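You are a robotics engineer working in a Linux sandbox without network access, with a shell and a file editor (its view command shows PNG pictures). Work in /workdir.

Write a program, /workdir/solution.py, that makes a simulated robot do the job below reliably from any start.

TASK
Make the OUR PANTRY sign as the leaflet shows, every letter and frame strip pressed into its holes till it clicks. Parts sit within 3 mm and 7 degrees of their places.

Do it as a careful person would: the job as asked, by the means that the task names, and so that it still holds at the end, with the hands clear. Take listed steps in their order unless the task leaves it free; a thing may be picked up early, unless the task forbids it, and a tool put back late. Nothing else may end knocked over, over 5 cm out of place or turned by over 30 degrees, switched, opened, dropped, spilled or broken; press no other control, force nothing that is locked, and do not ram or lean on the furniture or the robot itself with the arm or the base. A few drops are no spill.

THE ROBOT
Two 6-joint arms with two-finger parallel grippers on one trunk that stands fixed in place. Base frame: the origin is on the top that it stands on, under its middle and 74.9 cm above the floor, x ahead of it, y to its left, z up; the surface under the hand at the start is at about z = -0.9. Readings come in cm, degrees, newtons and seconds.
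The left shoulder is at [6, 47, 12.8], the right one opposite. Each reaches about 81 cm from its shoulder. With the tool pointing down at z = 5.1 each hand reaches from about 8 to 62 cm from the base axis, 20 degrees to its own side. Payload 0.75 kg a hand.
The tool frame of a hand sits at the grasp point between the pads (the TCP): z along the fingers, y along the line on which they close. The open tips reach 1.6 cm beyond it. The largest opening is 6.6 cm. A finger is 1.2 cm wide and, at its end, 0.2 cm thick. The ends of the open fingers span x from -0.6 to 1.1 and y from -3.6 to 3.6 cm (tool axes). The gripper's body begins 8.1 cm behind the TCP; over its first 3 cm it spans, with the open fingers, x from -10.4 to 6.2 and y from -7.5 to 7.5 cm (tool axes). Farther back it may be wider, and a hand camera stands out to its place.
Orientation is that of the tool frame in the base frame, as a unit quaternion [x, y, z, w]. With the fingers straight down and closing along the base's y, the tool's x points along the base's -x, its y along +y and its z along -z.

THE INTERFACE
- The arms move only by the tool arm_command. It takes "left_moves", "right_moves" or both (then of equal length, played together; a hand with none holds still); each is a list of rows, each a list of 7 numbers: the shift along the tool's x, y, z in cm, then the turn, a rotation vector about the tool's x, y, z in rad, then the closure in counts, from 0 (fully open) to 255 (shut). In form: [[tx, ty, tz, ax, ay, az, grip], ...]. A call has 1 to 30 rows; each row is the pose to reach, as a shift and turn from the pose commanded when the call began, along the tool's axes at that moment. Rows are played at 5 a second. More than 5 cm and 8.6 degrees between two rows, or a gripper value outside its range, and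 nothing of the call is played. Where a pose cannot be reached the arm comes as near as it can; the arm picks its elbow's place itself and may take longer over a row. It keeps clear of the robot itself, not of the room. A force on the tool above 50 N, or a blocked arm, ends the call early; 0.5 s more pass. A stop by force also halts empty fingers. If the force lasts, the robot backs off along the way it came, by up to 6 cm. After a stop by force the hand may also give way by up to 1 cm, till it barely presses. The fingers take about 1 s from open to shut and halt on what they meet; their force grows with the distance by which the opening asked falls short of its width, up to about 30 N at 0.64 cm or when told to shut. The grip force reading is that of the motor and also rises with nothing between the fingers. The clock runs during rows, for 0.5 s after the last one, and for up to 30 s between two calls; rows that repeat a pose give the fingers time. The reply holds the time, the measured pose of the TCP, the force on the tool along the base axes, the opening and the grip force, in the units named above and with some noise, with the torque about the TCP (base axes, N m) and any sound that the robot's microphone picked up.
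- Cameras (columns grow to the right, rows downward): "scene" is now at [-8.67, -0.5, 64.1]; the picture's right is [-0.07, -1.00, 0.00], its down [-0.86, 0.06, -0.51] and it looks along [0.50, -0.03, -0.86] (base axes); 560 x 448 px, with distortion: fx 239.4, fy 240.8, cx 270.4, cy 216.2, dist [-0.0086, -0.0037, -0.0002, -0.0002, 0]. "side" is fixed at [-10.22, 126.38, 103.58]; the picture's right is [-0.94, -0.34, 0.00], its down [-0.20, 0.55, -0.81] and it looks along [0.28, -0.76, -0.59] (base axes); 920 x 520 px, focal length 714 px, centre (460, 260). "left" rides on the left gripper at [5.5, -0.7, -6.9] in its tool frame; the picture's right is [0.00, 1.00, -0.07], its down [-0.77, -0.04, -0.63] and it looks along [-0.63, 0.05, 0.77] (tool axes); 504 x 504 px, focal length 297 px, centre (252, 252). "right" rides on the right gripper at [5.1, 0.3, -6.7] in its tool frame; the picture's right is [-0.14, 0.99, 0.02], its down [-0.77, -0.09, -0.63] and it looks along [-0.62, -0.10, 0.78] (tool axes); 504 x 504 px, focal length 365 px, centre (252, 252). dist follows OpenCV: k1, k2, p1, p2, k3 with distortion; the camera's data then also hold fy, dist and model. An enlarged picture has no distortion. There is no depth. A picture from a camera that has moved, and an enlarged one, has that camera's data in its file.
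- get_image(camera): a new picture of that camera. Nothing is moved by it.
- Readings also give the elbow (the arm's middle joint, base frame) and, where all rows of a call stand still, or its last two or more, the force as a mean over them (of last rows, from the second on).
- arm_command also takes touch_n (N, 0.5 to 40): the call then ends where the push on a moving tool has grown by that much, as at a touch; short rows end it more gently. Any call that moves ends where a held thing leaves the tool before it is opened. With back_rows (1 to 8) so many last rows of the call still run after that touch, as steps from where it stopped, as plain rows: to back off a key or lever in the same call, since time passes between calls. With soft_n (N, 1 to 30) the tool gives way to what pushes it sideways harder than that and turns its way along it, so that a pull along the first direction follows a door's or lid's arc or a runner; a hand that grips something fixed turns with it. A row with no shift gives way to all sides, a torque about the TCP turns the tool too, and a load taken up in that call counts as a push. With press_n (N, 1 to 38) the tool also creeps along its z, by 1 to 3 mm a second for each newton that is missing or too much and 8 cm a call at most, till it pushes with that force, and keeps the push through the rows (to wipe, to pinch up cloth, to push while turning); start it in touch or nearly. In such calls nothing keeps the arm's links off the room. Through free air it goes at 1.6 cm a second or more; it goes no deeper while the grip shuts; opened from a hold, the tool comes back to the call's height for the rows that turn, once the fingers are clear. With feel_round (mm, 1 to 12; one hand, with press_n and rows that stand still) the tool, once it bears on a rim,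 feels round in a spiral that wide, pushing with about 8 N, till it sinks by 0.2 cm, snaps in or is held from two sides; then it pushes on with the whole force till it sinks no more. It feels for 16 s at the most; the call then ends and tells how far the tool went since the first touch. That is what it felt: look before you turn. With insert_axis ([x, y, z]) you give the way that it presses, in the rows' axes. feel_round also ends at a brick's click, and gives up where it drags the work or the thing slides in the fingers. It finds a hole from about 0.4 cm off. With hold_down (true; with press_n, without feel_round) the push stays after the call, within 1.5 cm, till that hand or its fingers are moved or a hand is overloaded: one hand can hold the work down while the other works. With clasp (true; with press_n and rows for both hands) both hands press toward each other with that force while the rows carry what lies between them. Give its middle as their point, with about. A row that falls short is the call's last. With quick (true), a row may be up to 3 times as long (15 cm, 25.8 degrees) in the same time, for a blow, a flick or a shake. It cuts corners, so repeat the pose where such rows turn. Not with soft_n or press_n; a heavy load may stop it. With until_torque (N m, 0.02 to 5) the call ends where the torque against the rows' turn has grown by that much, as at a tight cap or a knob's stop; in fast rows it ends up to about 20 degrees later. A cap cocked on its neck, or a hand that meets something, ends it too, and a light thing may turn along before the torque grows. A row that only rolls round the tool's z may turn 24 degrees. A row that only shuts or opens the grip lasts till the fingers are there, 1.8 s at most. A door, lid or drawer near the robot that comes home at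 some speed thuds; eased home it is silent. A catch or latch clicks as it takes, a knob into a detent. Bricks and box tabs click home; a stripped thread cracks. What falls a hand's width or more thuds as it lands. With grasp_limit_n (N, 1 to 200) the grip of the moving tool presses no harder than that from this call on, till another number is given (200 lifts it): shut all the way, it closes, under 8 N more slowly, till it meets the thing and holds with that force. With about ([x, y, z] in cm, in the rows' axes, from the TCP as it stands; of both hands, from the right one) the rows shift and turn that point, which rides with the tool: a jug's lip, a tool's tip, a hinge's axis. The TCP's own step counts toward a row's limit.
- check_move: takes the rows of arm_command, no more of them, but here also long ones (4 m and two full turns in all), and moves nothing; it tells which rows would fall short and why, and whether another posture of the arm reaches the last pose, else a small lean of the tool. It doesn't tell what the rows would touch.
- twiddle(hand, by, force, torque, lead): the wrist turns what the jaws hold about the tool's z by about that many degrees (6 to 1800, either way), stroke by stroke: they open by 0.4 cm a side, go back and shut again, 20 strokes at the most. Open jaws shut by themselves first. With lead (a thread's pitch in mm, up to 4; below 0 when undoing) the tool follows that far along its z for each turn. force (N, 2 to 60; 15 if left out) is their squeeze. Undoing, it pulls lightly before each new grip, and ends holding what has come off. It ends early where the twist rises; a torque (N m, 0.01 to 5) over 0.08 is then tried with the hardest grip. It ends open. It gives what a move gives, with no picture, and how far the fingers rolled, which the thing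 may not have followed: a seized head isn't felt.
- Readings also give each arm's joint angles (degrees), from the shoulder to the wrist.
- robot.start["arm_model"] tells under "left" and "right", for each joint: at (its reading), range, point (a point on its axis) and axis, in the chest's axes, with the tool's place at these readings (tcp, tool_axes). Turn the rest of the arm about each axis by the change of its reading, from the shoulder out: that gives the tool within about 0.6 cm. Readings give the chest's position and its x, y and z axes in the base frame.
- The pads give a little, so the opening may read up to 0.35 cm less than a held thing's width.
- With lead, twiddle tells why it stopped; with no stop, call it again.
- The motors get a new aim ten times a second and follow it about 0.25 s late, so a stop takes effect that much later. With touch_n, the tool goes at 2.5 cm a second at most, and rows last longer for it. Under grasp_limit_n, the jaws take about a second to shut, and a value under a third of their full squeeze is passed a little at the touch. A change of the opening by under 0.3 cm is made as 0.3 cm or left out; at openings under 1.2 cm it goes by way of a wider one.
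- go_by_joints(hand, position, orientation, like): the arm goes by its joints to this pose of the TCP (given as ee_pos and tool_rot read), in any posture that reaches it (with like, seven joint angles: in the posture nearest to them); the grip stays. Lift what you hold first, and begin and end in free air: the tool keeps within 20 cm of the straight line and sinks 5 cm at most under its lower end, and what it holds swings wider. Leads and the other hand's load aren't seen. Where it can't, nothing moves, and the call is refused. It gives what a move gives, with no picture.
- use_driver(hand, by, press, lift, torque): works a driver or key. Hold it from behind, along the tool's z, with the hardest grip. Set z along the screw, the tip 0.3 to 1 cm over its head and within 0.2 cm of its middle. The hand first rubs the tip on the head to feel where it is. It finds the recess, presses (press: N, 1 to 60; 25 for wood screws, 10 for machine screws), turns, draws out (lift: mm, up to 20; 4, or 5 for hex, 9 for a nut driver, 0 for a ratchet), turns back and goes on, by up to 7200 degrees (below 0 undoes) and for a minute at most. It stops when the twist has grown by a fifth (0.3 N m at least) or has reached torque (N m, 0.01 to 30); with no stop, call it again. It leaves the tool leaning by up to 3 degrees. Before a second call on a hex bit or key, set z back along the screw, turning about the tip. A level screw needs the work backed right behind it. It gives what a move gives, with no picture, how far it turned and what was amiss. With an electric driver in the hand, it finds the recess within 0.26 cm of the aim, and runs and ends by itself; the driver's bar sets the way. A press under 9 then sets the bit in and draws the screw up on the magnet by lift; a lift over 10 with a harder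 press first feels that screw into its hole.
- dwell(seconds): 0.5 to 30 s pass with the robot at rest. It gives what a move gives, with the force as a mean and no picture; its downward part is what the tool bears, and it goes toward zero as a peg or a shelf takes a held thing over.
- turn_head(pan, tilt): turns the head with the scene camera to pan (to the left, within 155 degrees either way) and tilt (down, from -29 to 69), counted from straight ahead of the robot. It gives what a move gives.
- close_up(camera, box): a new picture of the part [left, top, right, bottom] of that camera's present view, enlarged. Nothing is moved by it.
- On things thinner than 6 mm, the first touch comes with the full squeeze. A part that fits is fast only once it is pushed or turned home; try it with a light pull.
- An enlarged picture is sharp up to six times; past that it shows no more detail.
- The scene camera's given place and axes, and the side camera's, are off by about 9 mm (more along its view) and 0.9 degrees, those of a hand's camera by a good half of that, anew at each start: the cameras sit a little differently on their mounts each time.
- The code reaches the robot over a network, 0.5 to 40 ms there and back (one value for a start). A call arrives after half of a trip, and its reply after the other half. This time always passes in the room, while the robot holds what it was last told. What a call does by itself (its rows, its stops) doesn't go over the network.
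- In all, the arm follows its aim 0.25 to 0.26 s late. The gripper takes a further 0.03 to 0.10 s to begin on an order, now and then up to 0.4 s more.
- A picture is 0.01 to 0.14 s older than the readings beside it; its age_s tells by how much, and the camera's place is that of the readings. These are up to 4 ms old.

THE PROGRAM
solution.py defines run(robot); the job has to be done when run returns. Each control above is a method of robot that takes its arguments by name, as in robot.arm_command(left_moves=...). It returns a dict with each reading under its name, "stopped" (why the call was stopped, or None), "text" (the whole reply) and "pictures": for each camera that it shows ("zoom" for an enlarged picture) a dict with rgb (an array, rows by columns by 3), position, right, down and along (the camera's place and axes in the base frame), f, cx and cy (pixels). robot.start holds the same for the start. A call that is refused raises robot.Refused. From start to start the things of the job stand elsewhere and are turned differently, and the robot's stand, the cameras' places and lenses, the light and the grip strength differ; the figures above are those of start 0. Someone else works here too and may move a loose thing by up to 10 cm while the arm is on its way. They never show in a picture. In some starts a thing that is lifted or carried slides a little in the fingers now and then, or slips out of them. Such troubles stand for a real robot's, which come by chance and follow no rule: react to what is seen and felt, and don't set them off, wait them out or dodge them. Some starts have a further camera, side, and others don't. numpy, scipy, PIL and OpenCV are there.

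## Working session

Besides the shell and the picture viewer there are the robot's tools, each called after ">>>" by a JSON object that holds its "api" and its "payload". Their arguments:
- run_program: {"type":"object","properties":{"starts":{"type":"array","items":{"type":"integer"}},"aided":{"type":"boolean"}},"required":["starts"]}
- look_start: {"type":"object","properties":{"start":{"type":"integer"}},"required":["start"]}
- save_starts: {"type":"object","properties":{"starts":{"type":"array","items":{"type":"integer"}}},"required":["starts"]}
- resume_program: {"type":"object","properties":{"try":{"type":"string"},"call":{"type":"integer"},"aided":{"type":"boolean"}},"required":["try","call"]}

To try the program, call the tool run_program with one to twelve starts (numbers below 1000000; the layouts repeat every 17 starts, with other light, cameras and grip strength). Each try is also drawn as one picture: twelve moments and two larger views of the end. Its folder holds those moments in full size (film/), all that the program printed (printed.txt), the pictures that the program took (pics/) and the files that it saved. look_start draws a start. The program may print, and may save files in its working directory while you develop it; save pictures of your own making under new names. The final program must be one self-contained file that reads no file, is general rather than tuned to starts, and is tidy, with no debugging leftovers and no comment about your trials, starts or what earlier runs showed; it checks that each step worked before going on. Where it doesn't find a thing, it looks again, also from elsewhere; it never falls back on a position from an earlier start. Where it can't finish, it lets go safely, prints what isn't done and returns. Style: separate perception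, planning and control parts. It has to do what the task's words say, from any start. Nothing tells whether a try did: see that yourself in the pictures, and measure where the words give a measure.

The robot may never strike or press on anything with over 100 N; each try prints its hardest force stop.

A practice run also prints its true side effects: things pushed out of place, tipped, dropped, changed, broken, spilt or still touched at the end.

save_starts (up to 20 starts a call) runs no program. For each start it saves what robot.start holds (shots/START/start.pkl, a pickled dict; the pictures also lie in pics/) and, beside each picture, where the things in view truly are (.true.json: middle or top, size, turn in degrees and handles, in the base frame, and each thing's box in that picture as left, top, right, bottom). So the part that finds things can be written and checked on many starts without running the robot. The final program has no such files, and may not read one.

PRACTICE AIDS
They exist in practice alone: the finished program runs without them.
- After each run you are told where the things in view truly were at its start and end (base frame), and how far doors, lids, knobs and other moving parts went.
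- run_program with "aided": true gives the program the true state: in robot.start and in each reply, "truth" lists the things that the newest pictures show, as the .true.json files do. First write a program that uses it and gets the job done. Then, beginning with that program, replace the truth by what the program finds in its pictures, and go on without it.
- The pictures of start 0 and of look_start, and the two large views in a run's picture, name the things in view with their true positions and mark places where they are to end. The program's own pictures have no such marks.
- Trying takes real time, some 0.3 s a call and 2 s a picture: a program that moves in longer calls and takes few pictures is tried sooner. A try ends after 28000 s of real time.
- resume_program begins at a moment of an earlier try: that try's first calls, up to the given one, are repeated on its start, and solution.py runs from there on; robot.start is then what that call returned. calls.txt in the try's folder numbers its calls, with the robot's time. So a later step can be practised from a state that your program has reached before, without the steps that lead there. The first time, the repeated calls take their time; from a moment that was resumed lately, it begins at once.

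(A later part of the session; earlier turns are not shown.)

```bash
        self.link.call('dwell', seconds=0.5)
        picture = self.link.call('get_image', camera='scene')['pictures']['scene']
        self.overview = View(picture, stated_pose(picture))

    def scene(self, point, width):
        """An enlarged picture from the head that shows so wide a field round a point."""
        size = np.array(self.overview.grey.shape[::-1])
        half = size * min(width * self.overview.pixels_per_cm(point) / size[0], 1) / 2
        centre = np.clip(self.overview.project(point), half, size - half)
        box = [int(value) for value in (*(centre - half), *(centre + half))]
        view = View(self.link.call('close_up', camera='scene', box=box)['pictures']['zoom'], self.overview.pose, 0.06)
        for hand in HANDS:
            self._cover_arm(view, hand)
        return view

    def hand(self, hand):
        """A picture from a hand's camera, and the joint readings at which it was taken."""
        kinematics = self.kinematics[hand]
        picture = self.link.call('get_image', camera=hand)['pictures'][hand]
        q = kinematics.inverse(stated_pose(picture) @ inv(kinematics.stated_mount))
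        view = View(picture, kinematics.tool_pose(q) @ kinematics.mount, 0.02)
        self._cover_fingers(view, hand, q, 0.12)
        self._cover_arm(view, other_hand(hand))
        return view, q

    def _cover_fingers(self, view, hand, q, margin):
        for hull in finger_hulls(self.link.readings[hand + '_finger_gap'] + 0.1, margin):
            view.cover(transform(self.kinematics[hand].tool_pose(q), hull))

    def _cover_arm(self, view, hand):
        q = self.kinematics[hand].joints_in(self.link.readings)
        self._cover_fingers(view, hand, q, 0.3)
        view.cover_balls(self.kinematics[hand].balls(q, self.link.readings[hand + '_finger_gap']))


'''
open('src/31_parts.py','w').write(s)

s=open('src/00_geometry.py').read().replace("from dataclasses import dataclass\n","from collections import Counter\nfrom dataclasses import dataclass, replace\n"); open('src/00_geometry.py','w').write(s)
s=open('src/20_robot.py').read().replace("def finger_section","def other_hand(hand):\n    return HANDS[hand == HANDS[0]]\n\n\ndef finger_section",1); open('src/20_robot.py','w').write(s)

s=open('src/40_planning.py').read()
s=s.replace('''        self.holds = {shape: holds_of(shape) for shape in bench.shapes.values()}
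        for shape, holds in self.holds.items():
            holds[:] = [hold for hold in holds
                        if shape.distance(transform(hold.tool, finger_points(hold.width + 0.3))).min() > 0.04]
''','''        self.holds = {shape: holds_of(shape) for shape in bench.shapes.values()}
        self._handovers = {}
''')
s=s.replace('''        holds += [Hold(hand, tool, width, cost + (lean / (30 * DEG)) ** 2) for hand in HANDS]
''','''        if shape.distance(transform(tool, finger_points(width + 0.3))).min() > 0.04:
            holds += [Hold(hand, tool, width, cost + (lean / (30 * DEG)) ** 2) for hand in HANDS]
''')
s=s.replace('''            action, change = 'hand over', self._handover_costs(shape)
            stations = list(self._handover_stations(shape))
''','''            if shape not in self._handovers:
                self._handovers[shape] = self._handover_costs(shape), list(self._handover_stations(shape))
            action, (change, stations) = 'hand over', self._handovers[shape]
''')
s=s.replace('''    def _set_down_stations(self, shape, on_edge):
        """Steady poses on the bare spots of the table, with the cost of each hold."""
        for spot, (rest, margin), turn in itertools.product(self.bench.bare_spots, shape.rests, range(0, 360, 45)):
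            if margin > 12 * DEG and rest[2, 2] > (-0.5 if on_edge else 0.92):
                pose = make_pose(rot_z(turn * DEG), spot) @ rest
                yield pose, self.hold_costs(shape, pose, []) + 10 * (1 - rest[2, 2])
''','''    def _bare_spots(self, count=4):
        """Spots on the table or the sign with room for a letter, those best within reach of both arms first."""
        bench = self.bench
        spots = at_height(grid(np.arange(12, 46), np.arange(-16, 17)), bench.sign.pose[2, 3])
        local = transform(inv(bench.sign.pose), spots)
        beyond_rim = (abs(local[:, :2]) - bench.sign.shape.half_size).max(axis=1)
        on_sign = (beyond_rim < -3.3) & (cKDTree(SIGN_HOLES * bench.scale).query(local)[0] > 3.5)
        free = on_sign | (beyond_rim > 4.5)
        for part in bench.loose + bench.seated:
            free &= part.distance(spots) > 4.2
        for mark in bench.holder_marks:
            free &= on_sign | (mark.distance(spots) > 7)
        spots[~on_sign, 2] = bench.table
        chosen = []
        for spot in sorted(spots[free], key=lambda spot: max(norm(spot - k.shoulder) for k in self.kinematics.values())):
            if all(norm(spot - other) > 6 for other in chosen) and self.room(np.array([[*spot, 0]])) > 11:
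                chosen.append(spot)
        return chosen[:count]

    def _set_down_stations(self, shape, on_edge):
        """Steady poses of a letter on the bare spots, with the cost of each hold."""
        others = self.bench.loose + self.bench.seated
        for spot, (rest, margin), turn in itertools.product(self._bare_spots(), shape.rests, range(0, 360, 45)):
            if margin > 12 * DEG and rest[2, 2] > (-0.5 if on_edge else 0.92):
                pose = make_pose(rot_z(turn * DEG), spot) @ rest
                yield pose, self.hold_costs(shape, pose, others) + 10 * (1 - rest[2, 2])
''')
a=s.index('    def resting_place'); b=s.index('    # ----- paths')
s=s[:a]+'''    def choose(self, slot):
        """The loose part for a slot, with its route; of two like parts, the one that suits both slots best."""
        parts = [part for part in self.bench.loose if part.shape.kind == slot[0]]
        twins = [other for other in self.bench.open_slots if other[0] == slot[0] and other != slot]
        options = []
        for part in parts:
            route = self.route(part, slot)
            later = [self.route(other, twin) for other in parts if other is not part for twin in twins]
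            if route:
                options.append((route.cost + sum(each.cost if each else 100 for each in later), part, route))
        if not options:
            raise Setback(f'no hand can bring a {slot[0]} to its place' if parts else f'no {slot[0]} is in sight')
        return min(options, key=lambda option: option[0])[1:]

'''+s[b:]
open('src/40_planning.py','w').write(s)
E
cat > src/50_control.py <<'E'
# ======================================================================================
# Control
# ======================================================================================

ROW_TIME = 0.2


class Link:
    """The robot, with its latest readings and a count of the clicks heard."""

    def __init__(self, robot):
        self.robot, self.readings, self.clicks = robot, robot.start, 0

    def call(self, name, **arguments):
        try:
            reply = getattr(self.robot, name)(**arguments)
        except self.robot.Refused as refusal:
            raise Setback(f'{name} was refused: {refusal}') from refusal
        heard = ' '.join(line for line in reply['text'].splitlines() if line.startswith('heard'))
        self.clicks += heard.count('snap') + heard.count('click')
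        if 'left_ee_pos' in reply:
            self.readings = reply
            extra = [l for l in reply['text'].split('\n') if not l.startswith(('t:', 'left_', 'right_', 'chest', 'head ', 'left joints allow', 'right joints allow'))]  # DEBUG
            if extra or reply['stopped']: print('   !!', extra, reply['stopped'])  # DEBUG
        return reply


class Lag:
    """Learns how far each soft joint comes to rest from its command, by its load and its heading."""

    SAG = np.array([0, 1.3, 0.45, 0.35, 0.35, 0]) * DEG
    FRICTION = np.array([0.11, 0.7, 0.42, 0.17, 0.18, 0.2]) * DEG
    SCATTER = np.array([0.08, 0.13, 0.14, 0.12, 0.13, 0.12]) * DEG

    def __init__(self):
        self.weights = np.column_stack([self.SAG, -self.FRICTION, np.zeros((6, 2))])
        spread = np.column_stack([self.SAG * 0.5, np.outer(self.FRICTION, [0.4, 0.3, 0.3])])
        self.covariance = np.array([np.diag(row ** 2) for row in spread])

    @staticmethod
    def _features(load, heading):
        return np.column_stack([load, heading, heading * abs(load), np.ones(6)])

    def expected(self, load, heading):
        return (self.weights * self._features(load, heading)).sum(axis=1)

    def learn(self, load, heading, miss, travel):
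        features = self._features(load, heading)
        for joint in np.flatnonzero(heading):
            covariance, row = self.covariance[joint], features[joint]
            covariance += np.diag([0, 1, 0, 1]) * (self.FRICTION[joint] * (0.04 + min(travel / 200, 0.1))) ** 2
            gain = covariance @ row / (row @ covariance @ row + self.SCATTER[joint] ** 2)
            self.weights[joint] += gain * np.clip(miss[joint], -DEG, DEG)
            covariance -= np.outer(gain, row @ covariance)


class Arm:
    """Moves one arm along paths of joint readings, making up for its sag and friction."""

    DEAD_BAND = np.array([0.06, 0.1, 0.08, 0.12, 0.12, 0.15]) * DEG  # a joint nearer its aim is left alone
    GIVE = np.array([0.15, 0.15, 0.2, 0.6, 0.6, 0.6]) * DEG / 100  # for each N cm

    def __init__(self, link, kinematics):
        self.link, self.kinematics, self.hand = link, kinematics, kinematics.hand
        self.lag, self.opening = Lag(), FULL_GAP
        self._lose_track()

    @property
    def q(self):
        return self.kinematics.joints_in(self.link.readings)

    @property
    def pose(self):
        return self.kinematics.tool_pose(self.q)

    @property
    def gap(self):
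        return self.link.readings[self.hand + '_finger_gap']

    @property
    def force(self):
        readings = self.link.readings
        return np.array(readings.get(self.hand + '_mean force', readings[self.hand + '_force']))

    def joints_for(self, pose):
        q = self.kinematics.joints_for(pose)
        if q is None:
            raise Setback(f'a pose is out of reach of the {self.hand} hand')
        return q

    def _lose_track(self):
        self.aim, self.tracked = self.q, False
        self.command = self.kinematics.forward(self.aim)

    def jump(self, q):
        """Goes through free air by the robot's own planner, which also fixes the commanded pose."""
        pose = self.kinematics.forward(q - self.lag.expected(self.kinematics.load(q), np.zeros(6)))
        reply = self.link.call('go_by_joints', hand=self.hand, position=pose[:3, 3].tolist(),
                               orientation=Rotation.from_matrix(pose[:3, :3]).as_quat().tolist())
        self.command, self.aim, self.tracked = pose, q, True
        self._check(reply)

    def _check(self, reply):
        if reply['stopped'] or 'out of reach' in reply['text']:
            self._lose_track()
            raise Setback(f'the {self.hand} arm stopped: {reply["stopped"] or "out of reach"}')

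    def _play(self, targets):
        """Plays commanded poses, one a row."""
        grip = float(np.clip(255 * (1 - self.opening / FULL_GAP), 0, 255))
        poses = []
        for pose in targets:
            last = poses[-1] if poses else self.command
            step = difference(pose, last)
            count = int(max(norm(step[:3]) / 4.5, norm(step[3:]) / (7.5 * DEG))) + 1
            poses += [nudged(last, step * (k + 1) / count) for k in range(count)]
        while poses:
            steps = [to_vector(inv(self.command) @ pose) for pose in poses[:30]]
            steps = list(itertools.takewhile(lambda step: norm(step[3:]) < 2.6, steps))
            reply = self.link.call('arm_command', **{self.hand + '_moves': [[*step.tolist(), grip] for step in steps]})
            self.command, poses = poses[len(steps) - 1], poses[len(steps):]
            self._check(reply)

    def follow(self, path, free=True, push=0.0, rest=1):
        """Follows joint readings row by row; push is added to the commands. In free air it learns its lag."""
        load, reached, heading, commands = self.kinematics.load, self.q, np.zeros(6), []
        travel = 40 * abs(path[-1] - reached)[:5].max()
        for q in path:
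            heading = np.where(abs(q - reached) > self.DEAD_BAND, np.sign(q - reached), heading)
            reached = np.where((q - reached) * heading > 0, q, reached)
            commands.append(self.kinematics.forward(q + push - self.lag.expected(load(q), heading)))
        self.aim = path[-1]
        self._play(commands + commands[-1:] * rest)
        if free:
            self.lag.learn(load(self.aim), heading, self.q - self.aim, travel)

    @staticmethod
    def _eased(rows):
        """Shares of a way that takes so many rows at full speed, with a gentle start and end."""
        count = int(np.ceil(rows + min(2 * rows, 1.9)))
        speeds = np.minimum(np.minimum(np.arange(1, count + 1) / 2, np.arange(count, 0, -1) ** 1.5 / 5), 1)
        return np.cumsum(speeds) / speeds.sum()

    def travel(self, way, speed):
        """Runs through a list of joint readings at an even pace."""
        poses = [self.kinematics.forward(q) for q in way]
        steps = [difference(*pair) for pair in zip(poses[1:], poses)]
        marks = np.cumsum([0] + [max(norm(step[:3]) / speed, norm(step[3:]) / 0.62, 1e-3) for step in steps])
        times = self._eased(marks[-1] / ROW_TIME) * marks[-1]
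        self.follow(np.column_stack([np.interp(times, marks, angles) for angles in np.transpose(way)]))

    def glide(self, pose, speed=8.0, **options):
        """Takes the tool to a true pose along a straight line."""
        start = self.kinematics.tool_pose(self.aim)
        step = difference(pose, start)
        rows = max(norm(step[:3]), norm(step[3:]) * 20, 1e-3) / speed / ROW_TIME
        self.follow([self.joints_for(nudged(start, share * step)) for share in self._eased(rows)], **options)

    def miss(self, pose, points):
        """How far points that ride with the tool are from where they would be with the tool at the pose."""
        return transform(self.pose, points) - transform(pose, points)

    def home_in(self, pose, points, tolerance, axis=UP):
        """Comes to a pose along an axis in free air, and corrects till the points are on their line."""
        self.glide(shifted(pose, axis * 0.6))
        for back in (0.25, 0.15, 0.1, 0.05, 0, 0):
            self.glide(shifted(pose, axis * back), speed=3)
            print('   home', back, self.miss(pose, points).ravel())  # DEBUG
            if norm(np.cross(self.miss(pose, points), axis), axis=1).max() < tolerance:
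                break

    def set_opening(self, opening):
        self.opening = min(opening, FULL_GAP)
        self._play([self.command] * 2)

    def press(self, point, limit, slide):
        """Presses straight down on a point, harder and harder till a click, and tells whether one came.
        It gives up at the limit of force, or when the tool has sunk by the slide."""
        start, clicks = self.pose, self.link.clicks
        q = self.joints_for(shifted(start, -0.2 * UP))
        force = 7.0
        while self.link.clicks == clicks and force < 1.5 * limit:
            self.follow([q], free=False, push=-force * self.GIVE * self.kinematics.jacobian(q, point)[2], rest=2)
            print('   press', force, difference(self.pose, start)[:3], self.force)  # DEBUG
            if norm(self.force) > limit - 2 or start[2, 3] - self.pose[2, 3] > slide:
                break
            force += np.clip((limit - norm(self.force)) / 2, 3, 7)
        self.follow([self.q], free=False)
        return self.link.clicks > clicks


def slide_between(arm, goal, load):
    """Lowers a strip that only just fits between two others: one end first, up against its neighbour."""
    ends = transform(load.pose, load.shape.corners)
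    height = load.shape.height

    def tool(along, up, pitch):
        return goal @ make_pose(rot_y(pitch * DEG), (along, 0, up)) @ inv(load.pose)

    arm.home_in(tool(-0.4, height + 0.6, 3.2), ends, 0.2)
    for step in ((-0.4, height + 0.05, 3.2), (0.1, height, 3.2), (0.2, height - 0.15, 2), (0.2, height - 0.4, 0)):
        arm.glide(tool(*step), speed=2, free=False)
        print('   slide', step, to_vector(inv(goal) @ arm.pose @ load.pose) * [1, 1, 1, 57, 57, 57], arm.force)  # DEBUG


def lower_pegs(arm, goal, load, nudges):
    """Lowers a held part till its pegs are in their holes, trying each nudge (x, y, turn) of the goal."""
    shape = load.shape
    tips = transform(load.pose, shape.peg_tips)
    for x, y, turn in nudges:
        tried = goal @ make_pose(rot_z(turn), (x, y, 0))
        seat = tried @ inv(load.pose)
        if shape.kind == 'short strip':
            slide_between(arm, tried, load)
            arm.glide(shifted(seat, UP * (shape.peg_length + 0.25)), speed=2, free=False)
        else:
            arm.home_in(shifted(seat, UP * (shape.peg_length + 0.2)), tips, 0.09)
        for height in (0.7, 0.45, 0.2, -0.1):
            arm.glide(shifted(seat, UP * height), speed=3, free=False)
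            left = arm.miss(seat, tips)[:, 2].mean()
            print('   down', height, arm.miss(seat, tips).ravel(), arm.force)  # DEBUG
            if left > height + 0.42:
                break
        if left < 0.33:
            return True
        arm.glide(shifted(seat, UP * (left + 0.7)), speed=3, free=False)
    return False


E
cat > src/60_job.py <<'E'
# ======================================================================================
# The job
# ======================================================================================

HEAD_POSES = ((0, 57), (20, 57), (-20, 57), (0, 45), (0, 68))
PARKING = np.array([26.0, 58.0, 22.0])
ATTEMPTS = 6


@dataclass
class Grip:
    """A part in a hand: the load has its pose in the tool frame, and the origin is where it was taken from."""
    arm: Arm
    hold: Hold
    load: Part
    origin: np.ndarray

    @property
    def part(self):
        return Part(self.load.shape, self.arm.pose @ self.load.pose)

    @property
    def firm(self):
        return -0.45 < self.arm.gap - self.hold.width < 0.2


class Job:
    def __init__(self, robot):
        self.link = Link(robot)
        self.kinematics = {hand: Kinematics(robot.start, hand) for hand in HANDS}
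        self.arms = {hand: Arm(self.link, self.kinematics[hand]) for hand in HANDS}
        self.eyes = Eyes(self.link, self.kinematics)
        self.bench = self.planner = self.grip = None
        self.surveyed = False

    def run(self):
        going = self.persist(self.set_up)
        for _ in range(2):
            while going and self.bench.open_slots:
                going = self.persist(self.install, self.bench.open_slots[0])
            going = going and self.persist(self.check_sign)
            if not going or not self.bench.open_slots:
                break
        self.persist(self.clear_hands)
        left = self.bench.open_slots if self.bench else SLOTS
        print('Not done: ' + ', '.join(slot[0] for slot in left) if left else 'The sign is complete.')

    def persist(self, step, *arguments):
        """Tries a step again after each setback, a few times, and tells whether it worked."""
        for attempt in range(ATTEMPTS):
            try:
                if attempt:
                    self.recover()
                step(*arguments)
                return True
            except Setback as setback:
                print(f'Setback: {setback}')
        return False

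    def recover(self):
        """Gets the hands into free air, and takes nothing on the table for known."""
        self.surveyed = False
        if self.grip and not self.grip.firm:
            self.grip = None
        for arm in sorted(self.arms.values(), key=self.carries):
            if not self.carries(arm) and arm.opening < arm.gap + 0.3 < FULL_GAP:
                arm.set_opening(arm.gap + 0.7)
            if self.bench and not self.parked(arm):
                self.lift(arm, max(self.bench.holder_top + HOVER + 2.5 - arm.pose[2, 3], 0.5))

    def carries(self, arm):
        return self.grip is not None and self.grip.arm is arm

    # ----- moving about -----

    @staticmethod
    def parking(arm):
        return arm.kinematics.inverse(make_pose(DOWN, PARKING * (1, arm.kinematics.side, 1)))

    def parked(self, arm):
        return abs(arm.aim - self.parking(arm)).max() < 5 * DEG

    def park(self, *hands):
        for arm in map(self.arms.get, hands):
            if not self.parked(arm):
                self.move(arm, self.parking(arm))

    def move(self, arm, q):
        if not arm.tracked:
            arm.jump(arm.aim)
        load = self.grip.load if self.carries(arm) else None
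        arm.travel(self.planner.path(arm.hand, arm.aim, q, load), speed=14 if load else 20)
        if load and not self.grip.firm:
            raise Setback(f'the {load.shape.kind} has slipped')

    @staticmethod
    def lift(arm, height):
        arm.glide(shifted(arm.kinematics.tool_pose(arm.aim), UP * height), speed=5, free=False)

    def clear_hands(self):
        """Lays down what is still held, and takes both hands away from the work."""
        if self.grip:
            self.set_down(self.grip.origin)
        if self.planner:
            self.park(*HANDS)

    # ----- getting to know the place -----

    def set_up(self):
        """Finds the sign and the leaflet, then uses the sign's holes to measure the errors of arms and cameras."""
        for arm in self.arms.values():
            arm.jump(self.parking(arm))
        sight = self.first_sight()
        arms = [self.sight_from_postures(arm) for arm in self.arms.values()]
        pose, scale, camera, misfit = calibrate(self.bench.sign.pose, self.eyes.overview.stated, [sight], arms)
        print('CAL', pose[:3, 3], yaw_of(pose) / DEG, scale * 33.6, misfit, [len(a[1]) for a in arms])  # DEBUG
        if misfit > 2:
            raise Setback('the views of the sign do not agree')
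        self.eyes.overview.pose = camera
        self.map_bench(pose, scale)
        dump('cal', (pose, scale, camera, self.kinematics, self.bench.leaflet.pose))  # DEBUG

    def first_sight(self):
        height = SIGN_SIZE[2] - 0.6
        for pan, tilt in HEAD_POSES:
            self.eyes.turn_head(pan, tilt)
            for x, y in ((33, -3), (33, 14), (33, -20), (22, -3)):
                view = self.eyes.scene(np.array([x, y, height]), 52)
                sight = sight_sign(view, height, 1.0, least=20)
                if sight:
                    scale = (view.eye[2] - height) / sight.camera[2, 3]
                    pose = view.pose @ inv(make_pose(sight.camera[:3, :3], sight.camera[:3, 3] * scale))
                    pose = make_pose(rot_z(yaw_of(pose)), at_height(pose[:3, 3], height))
                    self.eyes.overview.pose = pose @ make_pose(sight.camera[:3, :3], sight.camera[:3, 3] * scale)
                    self.map_bench(pose, scale)
                    return sight
        raise Setback('the sign is not in sight')

    def map_bench(self, sign_pose, scale):
        bench = Bench(sign_pose, scale)
        for x, y in ((52, 0), (52, 15), (52, -15)):
            bench.leaflet = find_leaflet(self.eyes.scene(np.array([x, y, 0]), 75), bench.sign, bench.table)
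            print('leaflet', bench.leaflet.score, bench.leaflet.middle, yaw_of(bench.leaflet.pose) / DEG)  # DEBUG
            if bench.leaflet.score > 0.5:
                self.bench, self.planner = bench, Planner(bench, self.kinematics)
                return
        raise Setback('the leaflet is not in sight')

    def sight_from_postures(self, arm):
        kinematics, views, sights = arm.kinematics, [], []
        camera = View(self.link.robot.start['pictures'][arm.hand], kinematics.mount)
        for hull in finger_hulls(FULL_GAP, 0.2):
            camera.cover(hull)
        arm.opening = FULL_GAP
        for posture in self.planner.calibration_postures(arm.hand, camera, 9):
            self.move(arm, posture)
            view, q = self.eyes.hand(arm.hand)
            views.append(view)
            sights.append((q, sight_sign(view, self.bench.sign.pose[2, 3], self.bench.scale)))
        self.park(arm.hand)
        sights = [(q, sight) for q, sight in sights if sight]
        if len(sights) < 6:
            raise Setback(f'the {arm.hand} camera saw too little of the sign')
        return kinematics, sights, find_finger_ends(views, FULL_GAP, kinematics.stated_mount)

    def find_sign(self):
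        """Looks for the sign anew, with the arms out of the way."""
        self.park(*HANDS)
        sign = self.bench.sign
        for width, turn in ((56, 40), (80, 180)):
            view = self.eyes.scene(sign.middle, width)
            seen = find_body(view, sign.shape, sign.pose, width / 4, turn)
            print('sign', seen.score, difference(seen.pose, sign.pose))  # DEBUG
            if seen.score > 0.7:
                sign.pose = seen.pose
                return view
        raise Setback('the sign is not in sight')

    def survey(self):
        """Finds the sign and the loose parts: from the head, and what is still lacking then from the hands."""
        bench = self.bench
        middle = self.find_sign()
        left, right = (self.eyes.scene(np.array([32, y, bench.table]), 54) for y in (30, -30))
        tiles = [(view, (x, y), 12) for x in (20, 43) for view, y in
                 ((left, 41), (left, 19), (middle, 0), (right, -19), (right, -41))]
        bench.loose = take_stock(bench, tiles)
        bench.loose = take_stock(bench, tiles, bench.loose, any_way=True)
        for x, y in grid((32, 16, 46), (0, 20, -20, 38, -38)):
            if any(part.shape.kind == bench.open_slots[0][0] for part in bench.loose):
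                break
            views = self.look_from(np.array([x, y, bench.table]), [UP], 30)
            bench.loose = take_stock(bench, [(view, (x, y), 12) for view in views], bench.loose, any_way=True)
        bench.holder_marks += [replace(part) for part in bench.loose]
        self.surveyed = True
        print('stock', ' '.join(f'{p.shape.kind[0]}{p.middle[:2].round(1)}{p.score:.2f}' for p in bench.loose))  # DEBUG

    def look_from(self, point, directions, distance):
        """Pictures of a point from these directions, taken with the nearer hand."""
        arm = self.arms[HANDS[int(point[1] < 0)]]
        self.park(other_hand(arm.hand))
        arm.opening, views = FULL_GAP, []
        for direction in directions:
            q = self.planner.viewpoint(arm.hand, point, direction, distance)
            if q is not None:
                self.move(arm, q)
                views.append(self.eyes.hand(arm.hand)[0])
                views[-1].slack = 0.08
        return views

    def check_sign(self):
        """Looks whether every part is in its place, and opens the slots of those that are not."""
        self.find_sign()
        view, seated = self.eyes.scene(self.bench.sign.middle, 44), self.bench.seated
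        for slot, part in zip(list(self.bench.sign.shape.seated), seated):
            print('check', slot[0], support(part, [view], seated))  # DEBUG
            if support(part, [view], seated) < 0.55:
                del self.bench.sign.shape.seated[slot]
                self.surveyed = False

    # ----- one part -----

    def install(self, slot):
        print('=====', slot, self.link.readings['t'])  # DEBUG
        for _ in range(5):
            route = self.planner.route(self.grip.part, slot, self.grip.hold) if self.grip else self.pick_up(slot)
            if route is None:
                self.set_down(self.grip.origin)
            elif route.action == 'set down':
                self.set_down(route.target)
            elif route.action == 'hand over':
                self.hand_over(route.target, route.next_hold)
            elif self.insert(route.target):
                return self.bench.seat(slot)
        raise Setback(f'the {slot[0]} does not get to its place')

    def inspect(self, part, views):
        seen = pose_from_sides(part, views, self.bench)
        if seen.score < 0.55:
            raise Setback(f'the {part.shape.kind} is not where it was')
        part.pose, part.inspected = seen.pose, True

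    def approach(self, slot):
        """Brings a hand over the part for a slot, and measures the part with that hand's camera."""
        if not self.surveyed:
            self.survey()
        for part in self.bench.loose:
            if part.shape.kind == slot[0] and not part.shape.is_letter and not part.inspected:
                across = np.cross(UP, part.pose[:3, 0])
                self.inspect(part, self.look_from(part.middle, [unit(UP + across * way) for way in (0.5, -0.5)], 22))
        for _ in range(3):
            part, route = self.planner.choose(slot)
            print('route', route.action, route.hold.hand, round(route.cost, 1), route.hold.width, route.hold.tool[:3, 2])  # DEBUG
            arm, planned = self.arms[route.hold.hand], part.pose
            self.park(other_hand(arm.hand))
            arm.opening = FULL_GAP
            self.move(arm, arm.joints_for(shifted(part.pose @ route.hold.tool, UP * (HOVER + 0.8))))
            view, _ = self.eyes.hand(arm.hand)
            if not part.inspected:
                self.inspect(part, [view])
            others = [other for other in self.bench.loose + self.bench.seated if other is not part]
            seen = fit_part(part, (0.3, 0.3, 0.02, 0.1, 0.1, 2), [view], others)
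            print('   hover', round(seen.score, 2), difference(seen.pose, part.pose) * [1, 1, 1, 57, 57, 57])  # DEBUG
            if seen.score < 0.55:
                raise Setback(f'the {part.shape.kind} is not where it was')
            part.pose, change = seen.pose, difference(seen.pose, planned)
            if norm(change[:3]) < 0.6 and norm(change[3:]) < 8 * DEG:
                return part, route, self.planner.finger_play(route.hold, part, others)
        raise Setback(f'the {slot[0]} does not look the same twice')

    def pick_up(self, slot):
        part, route, play = self.approach(slot)
        hold, arm = route.hold, self.arms[route.hold.hand]
        self.grip = self.take_hold(part, hold, max(play, 0.2), UP)
        self.bench.loose.remove(part)
        self.lift(arm, max(self.bench.holder_top - part.pose[2, 3], 0) + HOVER)
        if not self.grip.firm:
            raise Setback(f'the {part.shape.kind} did not come along')
        return route

    def take_hold(self, part, hold, play, axis):
        """Brings the fingers round a part along an axis and shuts them. A hold that fails is shunned after."""
        arm, tool = self.arms[hold.hand], part.pose @ hold.tool
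        arm.opening = min(hold.width + 2 * play, FULL_GAP)
        ends = on_fingers(FINGER_END, arm.opening)
        arm.home_in(shifted(tool, axis * 1.7), ends, play / 2, axis)
        for back in (0.5, 0.15, 0, 0, 0):
            arm.glide(shifted(tool, axis * back), speed=4, free=False)
            miss = arm.miss(tool, ends).mean(axis=0)
            if miss @ axis > back + 0.4:
                hold.cost += 1.5
                arm.glide(shifted(tool, axis * 3), free=False)
                raise Setback(f'the fingers met something on their way to the {part.shape.kind}')
            if norm(miss) < 0.13:
                break
        arm.set_opening(0)
        grip = Grip(arm, hold, Part(part.shape, between_fingers(inv(arm.pose) @ part.pose, hold)), part.pose)
        print('   grasp', miss, arm.miss(tool, ends).mean(axis=0), play, arm.gap - hold.width, arm.force)  # DEBUG
        if not grip.firm:
            hold.cost += 1.5
            arm.set_opening(max(hold.width, arm.gap) + 2 * play)
            arm.glide(shifted(tool, axis * 3), free=False)
            raise Setback(f'the fingers did not get the {part.shape.kind}')
        return grip

    def measure_load(self, q, views):
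        grip = self.grip
        load = pose_in_hand(grip.load, grip.hold, grip.arm.kinematics.tool_pose(q), views)
        print('   load', round(load.score, 2), to_vector(inv(grip.load.pose) @ load.pose) * [1, 1, 1, 57, 57, 57])  # DEBUG
        if load.score > 0.4:
            grip.load = load

    def carry_over(self, pose, height):
        arm = self.grip.arm
        self.park(other_hand(arm.hand))
        self.move(arm, arm.joints_for(shifted(pose @ inv(self.grip.load.pose), UP * height)))

    def let_go(self, others, height):
        """Opens the fingers as far as the neighbours allow, and lifts the hand."""
        grip, part = self.grip, self.grip.part
        grip.arm.set_opening(grip.hold.width + 2 * max(self.planner.finger_play(grip.hold, part, others), 0.25))
        self.grip = None
        self.lift(grip.arm, height)

    def set_down(self, pose):
        arm, shape = self.grip.arm, self.grip.load.shape
        height = max(self.bench.holder_top - pose[2, 3], 0) + HOVER
        self.carry_over(pose, height)
        view, q = self.eyes.hand(arm.hand)
        self.measure_load(q, [view])
        tool = pose @ inv(self.grip.load.pose)
        arm.home_in(shifted(tool, UP), [FINGER_END], 0.12)
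        for above in (0.6, 0.25, 0):
            arm.glide(shifted(tool, UP * above), speed=3, free=False)
            if arm.miss(tool, FINGER_END)[2] > above + 0.3:
                break
        part = self.grip.part
        self.let_go(self.bench.loose + self.bench.seated, height)
        self.bench.loose.append(Part(shape, part.pose))

    def hand_over(self, pose, hold):
        """Holds the part out in the air, and has the other hand take it."""
        giver, taker = self.grip.arm, self.arms[hold.hand]
        self.carry_over(pose, 0)
        tool = self.grip.part.pose @ hold.tool
        taker.opening = FULL_GAP
        self.move(taker, taker.joints_for(self.stand_off(taker, tool)))
        taker.glide(shifted(tool, -4.5 * tool[:3, 2]))
        views = [self.eyes.hand(taker.hand)[0], self.eyes.hand(giver.hand)[0]]
        views[1].slack = 0.1
        part = best_fit([self.grip.part], (0.2, 0.4, 0.4, 4, 4, 4), views, frame=self.grip.part.pose, reach=0.7)
        print('   offered', round(part.score, 2), to_vector(inv(self.grip.part.pose) @ part.pose) * [1, 1, 1, 57, 57, 57])  # DEBUG
        try:
            grip = self.take_hold(part, hold, 0.8, -(part.pose @ hold.tool)[:3, 2])
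            giver.set_opening(self.grip.hold.width + 1.6)
            self.grip = replace(grip, origin=self.grip.origin)
        finally:
            empty = taker if self.carries(giver) else giver
            tool = empty.pose
            empty.glide(shifted(tool, -4 * tool[:3, 2]), free=False)
            empty.glide(self.stand_off(empty, tool), speed=14)

    @staticmethod
    def stand_off(arm, tool):
        """A pose drawn back from a handover, toward the arm's own side."""
        return shifted(tool, -5 * tool[:3, 2] + (0, 12 * arm.kinematics.side, 0))

    def sight_seat(self, place):
        """Measures the sign and the held part. Gives the part's seat (a pose on the sign) where the arm has to
        put it, or None if the sign is not where it was."""
        sign, held = self.bench.sign, self.grip.part
        view, q = self.eyes.hand(self.grip.arm.hand)
        scene = self.eyes.scene((sign.middle + held.middle) / 2, 42)
        true = fit_part(sign, (1, 1, 0.01, 0.01, 0.01, 3), [scene], [held], reach=0.7)
        seen = fit_part(true, (0.3, 0.3, 0.05, 0.1, 0.1, 1), [view], [held])
        print('   sign', round(true.score, 2), difference(true.pose, sign.pose) * [1, 1, 1, 57, 57, 57], round(seen.score, 2), difference(seen.pose @ place, true.pose @ place) * [1, 1, 1, 57, 57, 57])  # DEBUG
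        if min(true.score, seen.score) < 0.6:
            return None
        sign.pose = true.pose
        scene.pose = seen.pose @ inv(true.pose) @ scene.pose
        self.measure_load(q, [view] if held.shape.is_letter else [view, scene])
        return seen.pose @ place

    def insert(self, goal):
        """Puts the held part into its holes and presses it home. False if the sign has moved meanwhile."""
        arm, shape = self.grip.arm, self.grip.load.shape
        place = inv(self.bench.sign.pose) @ goal
        twist = 0.2 / norm(shape.pegs[0])
        for nudges in ([(0, 0, 0)] * 2, [(0, 0, 0), (0.2, 0, 0), (-0.2, 0, 0)],
                       [(0, 0.2, 0), (0, -0.2, 0), (0, 0, twist), (0, 0, -twist)]):
            self.carry_over(self.bench.sign.pose @ place, HOVER)
            seat = self.sight_seat(place)
            if seat is None:
                self.find_sign()
                return False
            clicks = self.link.clicks
            if lower_pegs(arm, seat, self.grip.load, nudges):
                self.press_home(seat, clicks)
                return True
            self.lift(arm, HOVER - 1.5)
        raise Setback(f'the pegs of the {shape.kind} do not find their holes')

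    def press_home(self, seat, clicks):
        """Presses the part till it clicks: as it is held, and if that is not enough, with the finger ends."""
        arm, hold, shape = self.grip.arm, self.grip.hold, self.grip.load.shape
        centre = shape.pegs.mean(axis=0)
        if self.link.clicks == clicks:
            arm.press(transform(arm.pose, FINGER_END), limit=30, slide=0.25)
        self.let_go(self.bench.seated, HOVER)
        for point in (centre, *shape.pegs, centre):
            if self.link.clicks > clicks:
                return
            site, arm.opening = press_site(shape, hold.tool[:3, :3], point)
            tool = seat @ site
            if arm.kinematics.joints_for(shifted(tool, UP * HOVER)) is None:
                continue
            arm.glide(shifted(tool, UP * 1.5), speed=4)
            arm.home_in(shifted(tool, UP * 0.5), [FINGER_END], 0.15)
            arm.glide(shifted(tool, UP * -0.1), speed=2, free=False)
            arm.press(transform(tool, FINGER_END), limit=44, slide=0.8)
            self.lift(arm, HOVER - 1)
        if self.link.clicks == clicks:
            raise Setback(f'the {shape.kind} does not click')


def run(robot):
    Job(robot).run()
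E
cat >> dev/rec.py <<'E'
def dump(name,x):
    if name=='cal': x=(*x[:3],{h:np.r_[k.offsets,k.give,to_vector(inv(k.stated_mount)@k.mount)] for h,k in x[3].items()},x[4])
    _pk.dump(x,open(name+'.pkl','wb'))
E
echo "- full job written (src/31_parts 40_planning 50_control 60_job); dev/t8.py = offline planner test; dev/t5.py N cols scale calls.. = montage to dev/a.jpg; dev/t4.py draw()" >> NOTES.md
dev/build.sh; python3 -m pyflakes dev/sol.py 2>&1 | head
cat > dev/t9.py <<'E'
import sys,time; sys.path.insert(0,'dev')
from t4 import *
L=load(7); cam=stated_pose(pic(L,5)); V=[View(pic(L,i),cam,.06) for i in (6,7,8,9)]
s=sight_sign(V[0],.7,1.); sc=33.3/33.6; C=s.camera.copy(); C[:3,3]*=sc; sign=make_pose(rot_z(-85*DEG),(27,.8,.6)); cam=sign@C
for v in V: v.pose=cam
t=time.time(); b=Bench(sign,sc); print(time.time()-t); lf=find_leaflet(V[3],b.sign,b.table); print(lf.score,lf.middle,yaw_of(lf.pose)/DEG,time.time()-t); b.leaflet=lf
x=find_body(V[0],b.sign.shape,nudged(sign,[5,-6,0,0,0,.3]),14,40); print(x.score,difference(x.pose,sign),time.time()-t)
tiles=[(view,(x,y),12) for x in (20,43) for view,y in ((V[1],41),(V[1],19),(V[0],0),(V[2],-19),(V[2],-41))]
F=take_stock(b,tiles); print(time.time()-t)
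for p in F: print(p.shape.kind,round(p.score,2),p.middle,p.pose[2,:3],p.colour)
P=Planner(b,{h:Kinematics(L[0][2],h) for h in HANDS}); k=P.kinematics['left']; Q=P.calibration_postures('left',View(L[0][2]['pictures']['left'],k.mount),9); print(time.time()-t)
Q=[k.inverse(make_pose(DOWN,PARKING))]+Q
for a,c in zip(Q,Q[1:]+Q[:1]): w=P.path('left',a,c)
print(time.time()-t)
for p in F[:4]:
    ac=np.cross(UP,p.pose[:3,0]); print([P.viewpoint('right',p.middle,unit(UP+ac*w),22)/DEG for w in(.5,-.5)])
for kd,sh in b.shapes.items(): s,g=press_site(sh,P.holds[sh][6].tool[:3,:3],sh.pegs.mean(0)); print(kd,transform(s,FINGER_END),g)
E
python3 dev/t9.py
```

```text
python3.13: No module named pyflakes
0.0771937370300293
0.6285714285714286 [49.739 13.249 -0.688] 7.021877534952405 0.5915067195892334
1.0 [-0.001 -0.004 -0.    -0.     0.     0.   ] 0.7995190620422363
10.502898216247559
long strip 1.0 [ 33.352 -25.941   1.557] [-0.007 -0.114  0.993] [0.62 0.46 0.38]
long strip 1.0 [ 35.917 -33.871   1.545] [-0.007 -0.154  0.988] [0.52 0.37 0.29]
short strip 1.0 [ 37.205 -37.842   1.542] [-0.013 -0.163  0.986] [0.49 0.4  0.35]
short strip 0.82 [ 33.451 -19.063   1.593] [-0.017  0.016  1.   ] [0.64 0.5  0.46]
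Y 1.0 [40.112 24.845  1.406] [-0.017  0.003  1.   ] [0.43 0.49 0.62]
O 0.96 [32.328 30.26   1.31 ] [0.001 0.004 1.   ] [0.45 0.5  0.66]
U 0.95 [24.389 35.606  1.348] [-0.008  0.005  1.   ] [0.45 0.5  0.62]
T 0.94 [32.344 24.758  1.4  ] [-0.008 -0.     1.   ] [0.4  0.43 0.55]
P 0.89 [32.048 35.756  1.344] [0.005 0.012 1.   ] [0.41 0.45 0.6 ]
A 0.86 [24.633 24.431  1.382] [-0.001  0.004  1.   ] [0.47 0.52 0.67]
N 0.86 [39.882 36.06   1.34 ] [ 0.002 -0.008  1.   ] [0.43 0.48 0.63]
R 0.83 [24.486 29.984  1.394] [0.002 0.014 1.   ] [0.5  0.55 0.71]
R 0.78 [39.974 30.374  1.366] [-0.004  0.009  1.   ] [0.49 0.54 0.69]
11.422381401062012
11.553584575653076
[array([ 44.836,   6.256,  98.278,  -0.585,  80.828, 107.182]), array([ 26.946,   2.167, 103.824,   4.438,  79.876, -67.241])]
[array([ 32.658,   0.894, 105.11 ,  -1.72 ,  79.138,  95.291]), array([ 13.568,   1.539, 104.623,   2.945,  80.518, -80.263])]
[array([ 25.898,  -0.426, 106.722,  -2.297,  78.76 ,  88.742]), array([  6.923,   2.391, 103.557,   2.176,  80.872, -86.663])]
[array([ 48.242,  21.182,  77.255,   3.517,  91.389, 112.684]), array([ 37.999,   2.937, 102.402,   3.028,  74.347, -53.486])]
O [ 0.    -0.005  1.387] 2.8999999999999995
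U [0.138 0.119 1.387] 2.8999999999999995
R [-0.159 -0.18   1.387] 0.0
P [-0.208 -0.079  1.387] 1.9
A [-0.78   0.01   1.387] 0.0
N [0.005 0.    1.387] 0.0
T [-0.084  0.01   1.387] 0.0
Y [-0.31   0.588  1.517] 0.0
long strip [0.    0.    1.784] 0.0
short strip [0.    0.    1.784] 0.0
```

```bash
cd /workdir; ls; ls src dev runs; wc -l src/*
```

```text
__pycache__
dev
pics
runs
shots
solution.py
src
start0
dev:
a.jpg
a.png
b.jpg
base0.py
build.sh
e1.py
e2.py
e3.py
e4.py
ecommon.py
holes0.npy
holes1.npy
kin0.py
letters.pkl
m1.py
m2.py
m3.py
m4.py
m5.py
m6.py
m7.py
m8.py
m9.py
mont.py
mosaic.npy
obs4.pkl
rec.py
scenes0.png
scenes1.png
sol.py
t1.py
t2.py
t3.py
t4.py
t5.py
t6.py
t7.py
t8.py
t9.py
util.py

runs:
002_start9
003_start9
004_start9
005_start14
005_start5
006_start5
007_start8
008_start8

src:
00_geometry.py
10_kitdata.py
11_kit.py
20_robot.py
30_views.py
31_parts.py
40_planning.py
50_control.py
60_job.py
   121 src/00_geometry.py
    48 src/10_kitdata.py
   263 src/11_kit.py
   150 src/20_robot.py
   218 src/30_views.py
   290 src/31_parts.py
   304 src/40_planning.py
   229 src/50_control.py
   426 src/60_job.py
  2049 total
```

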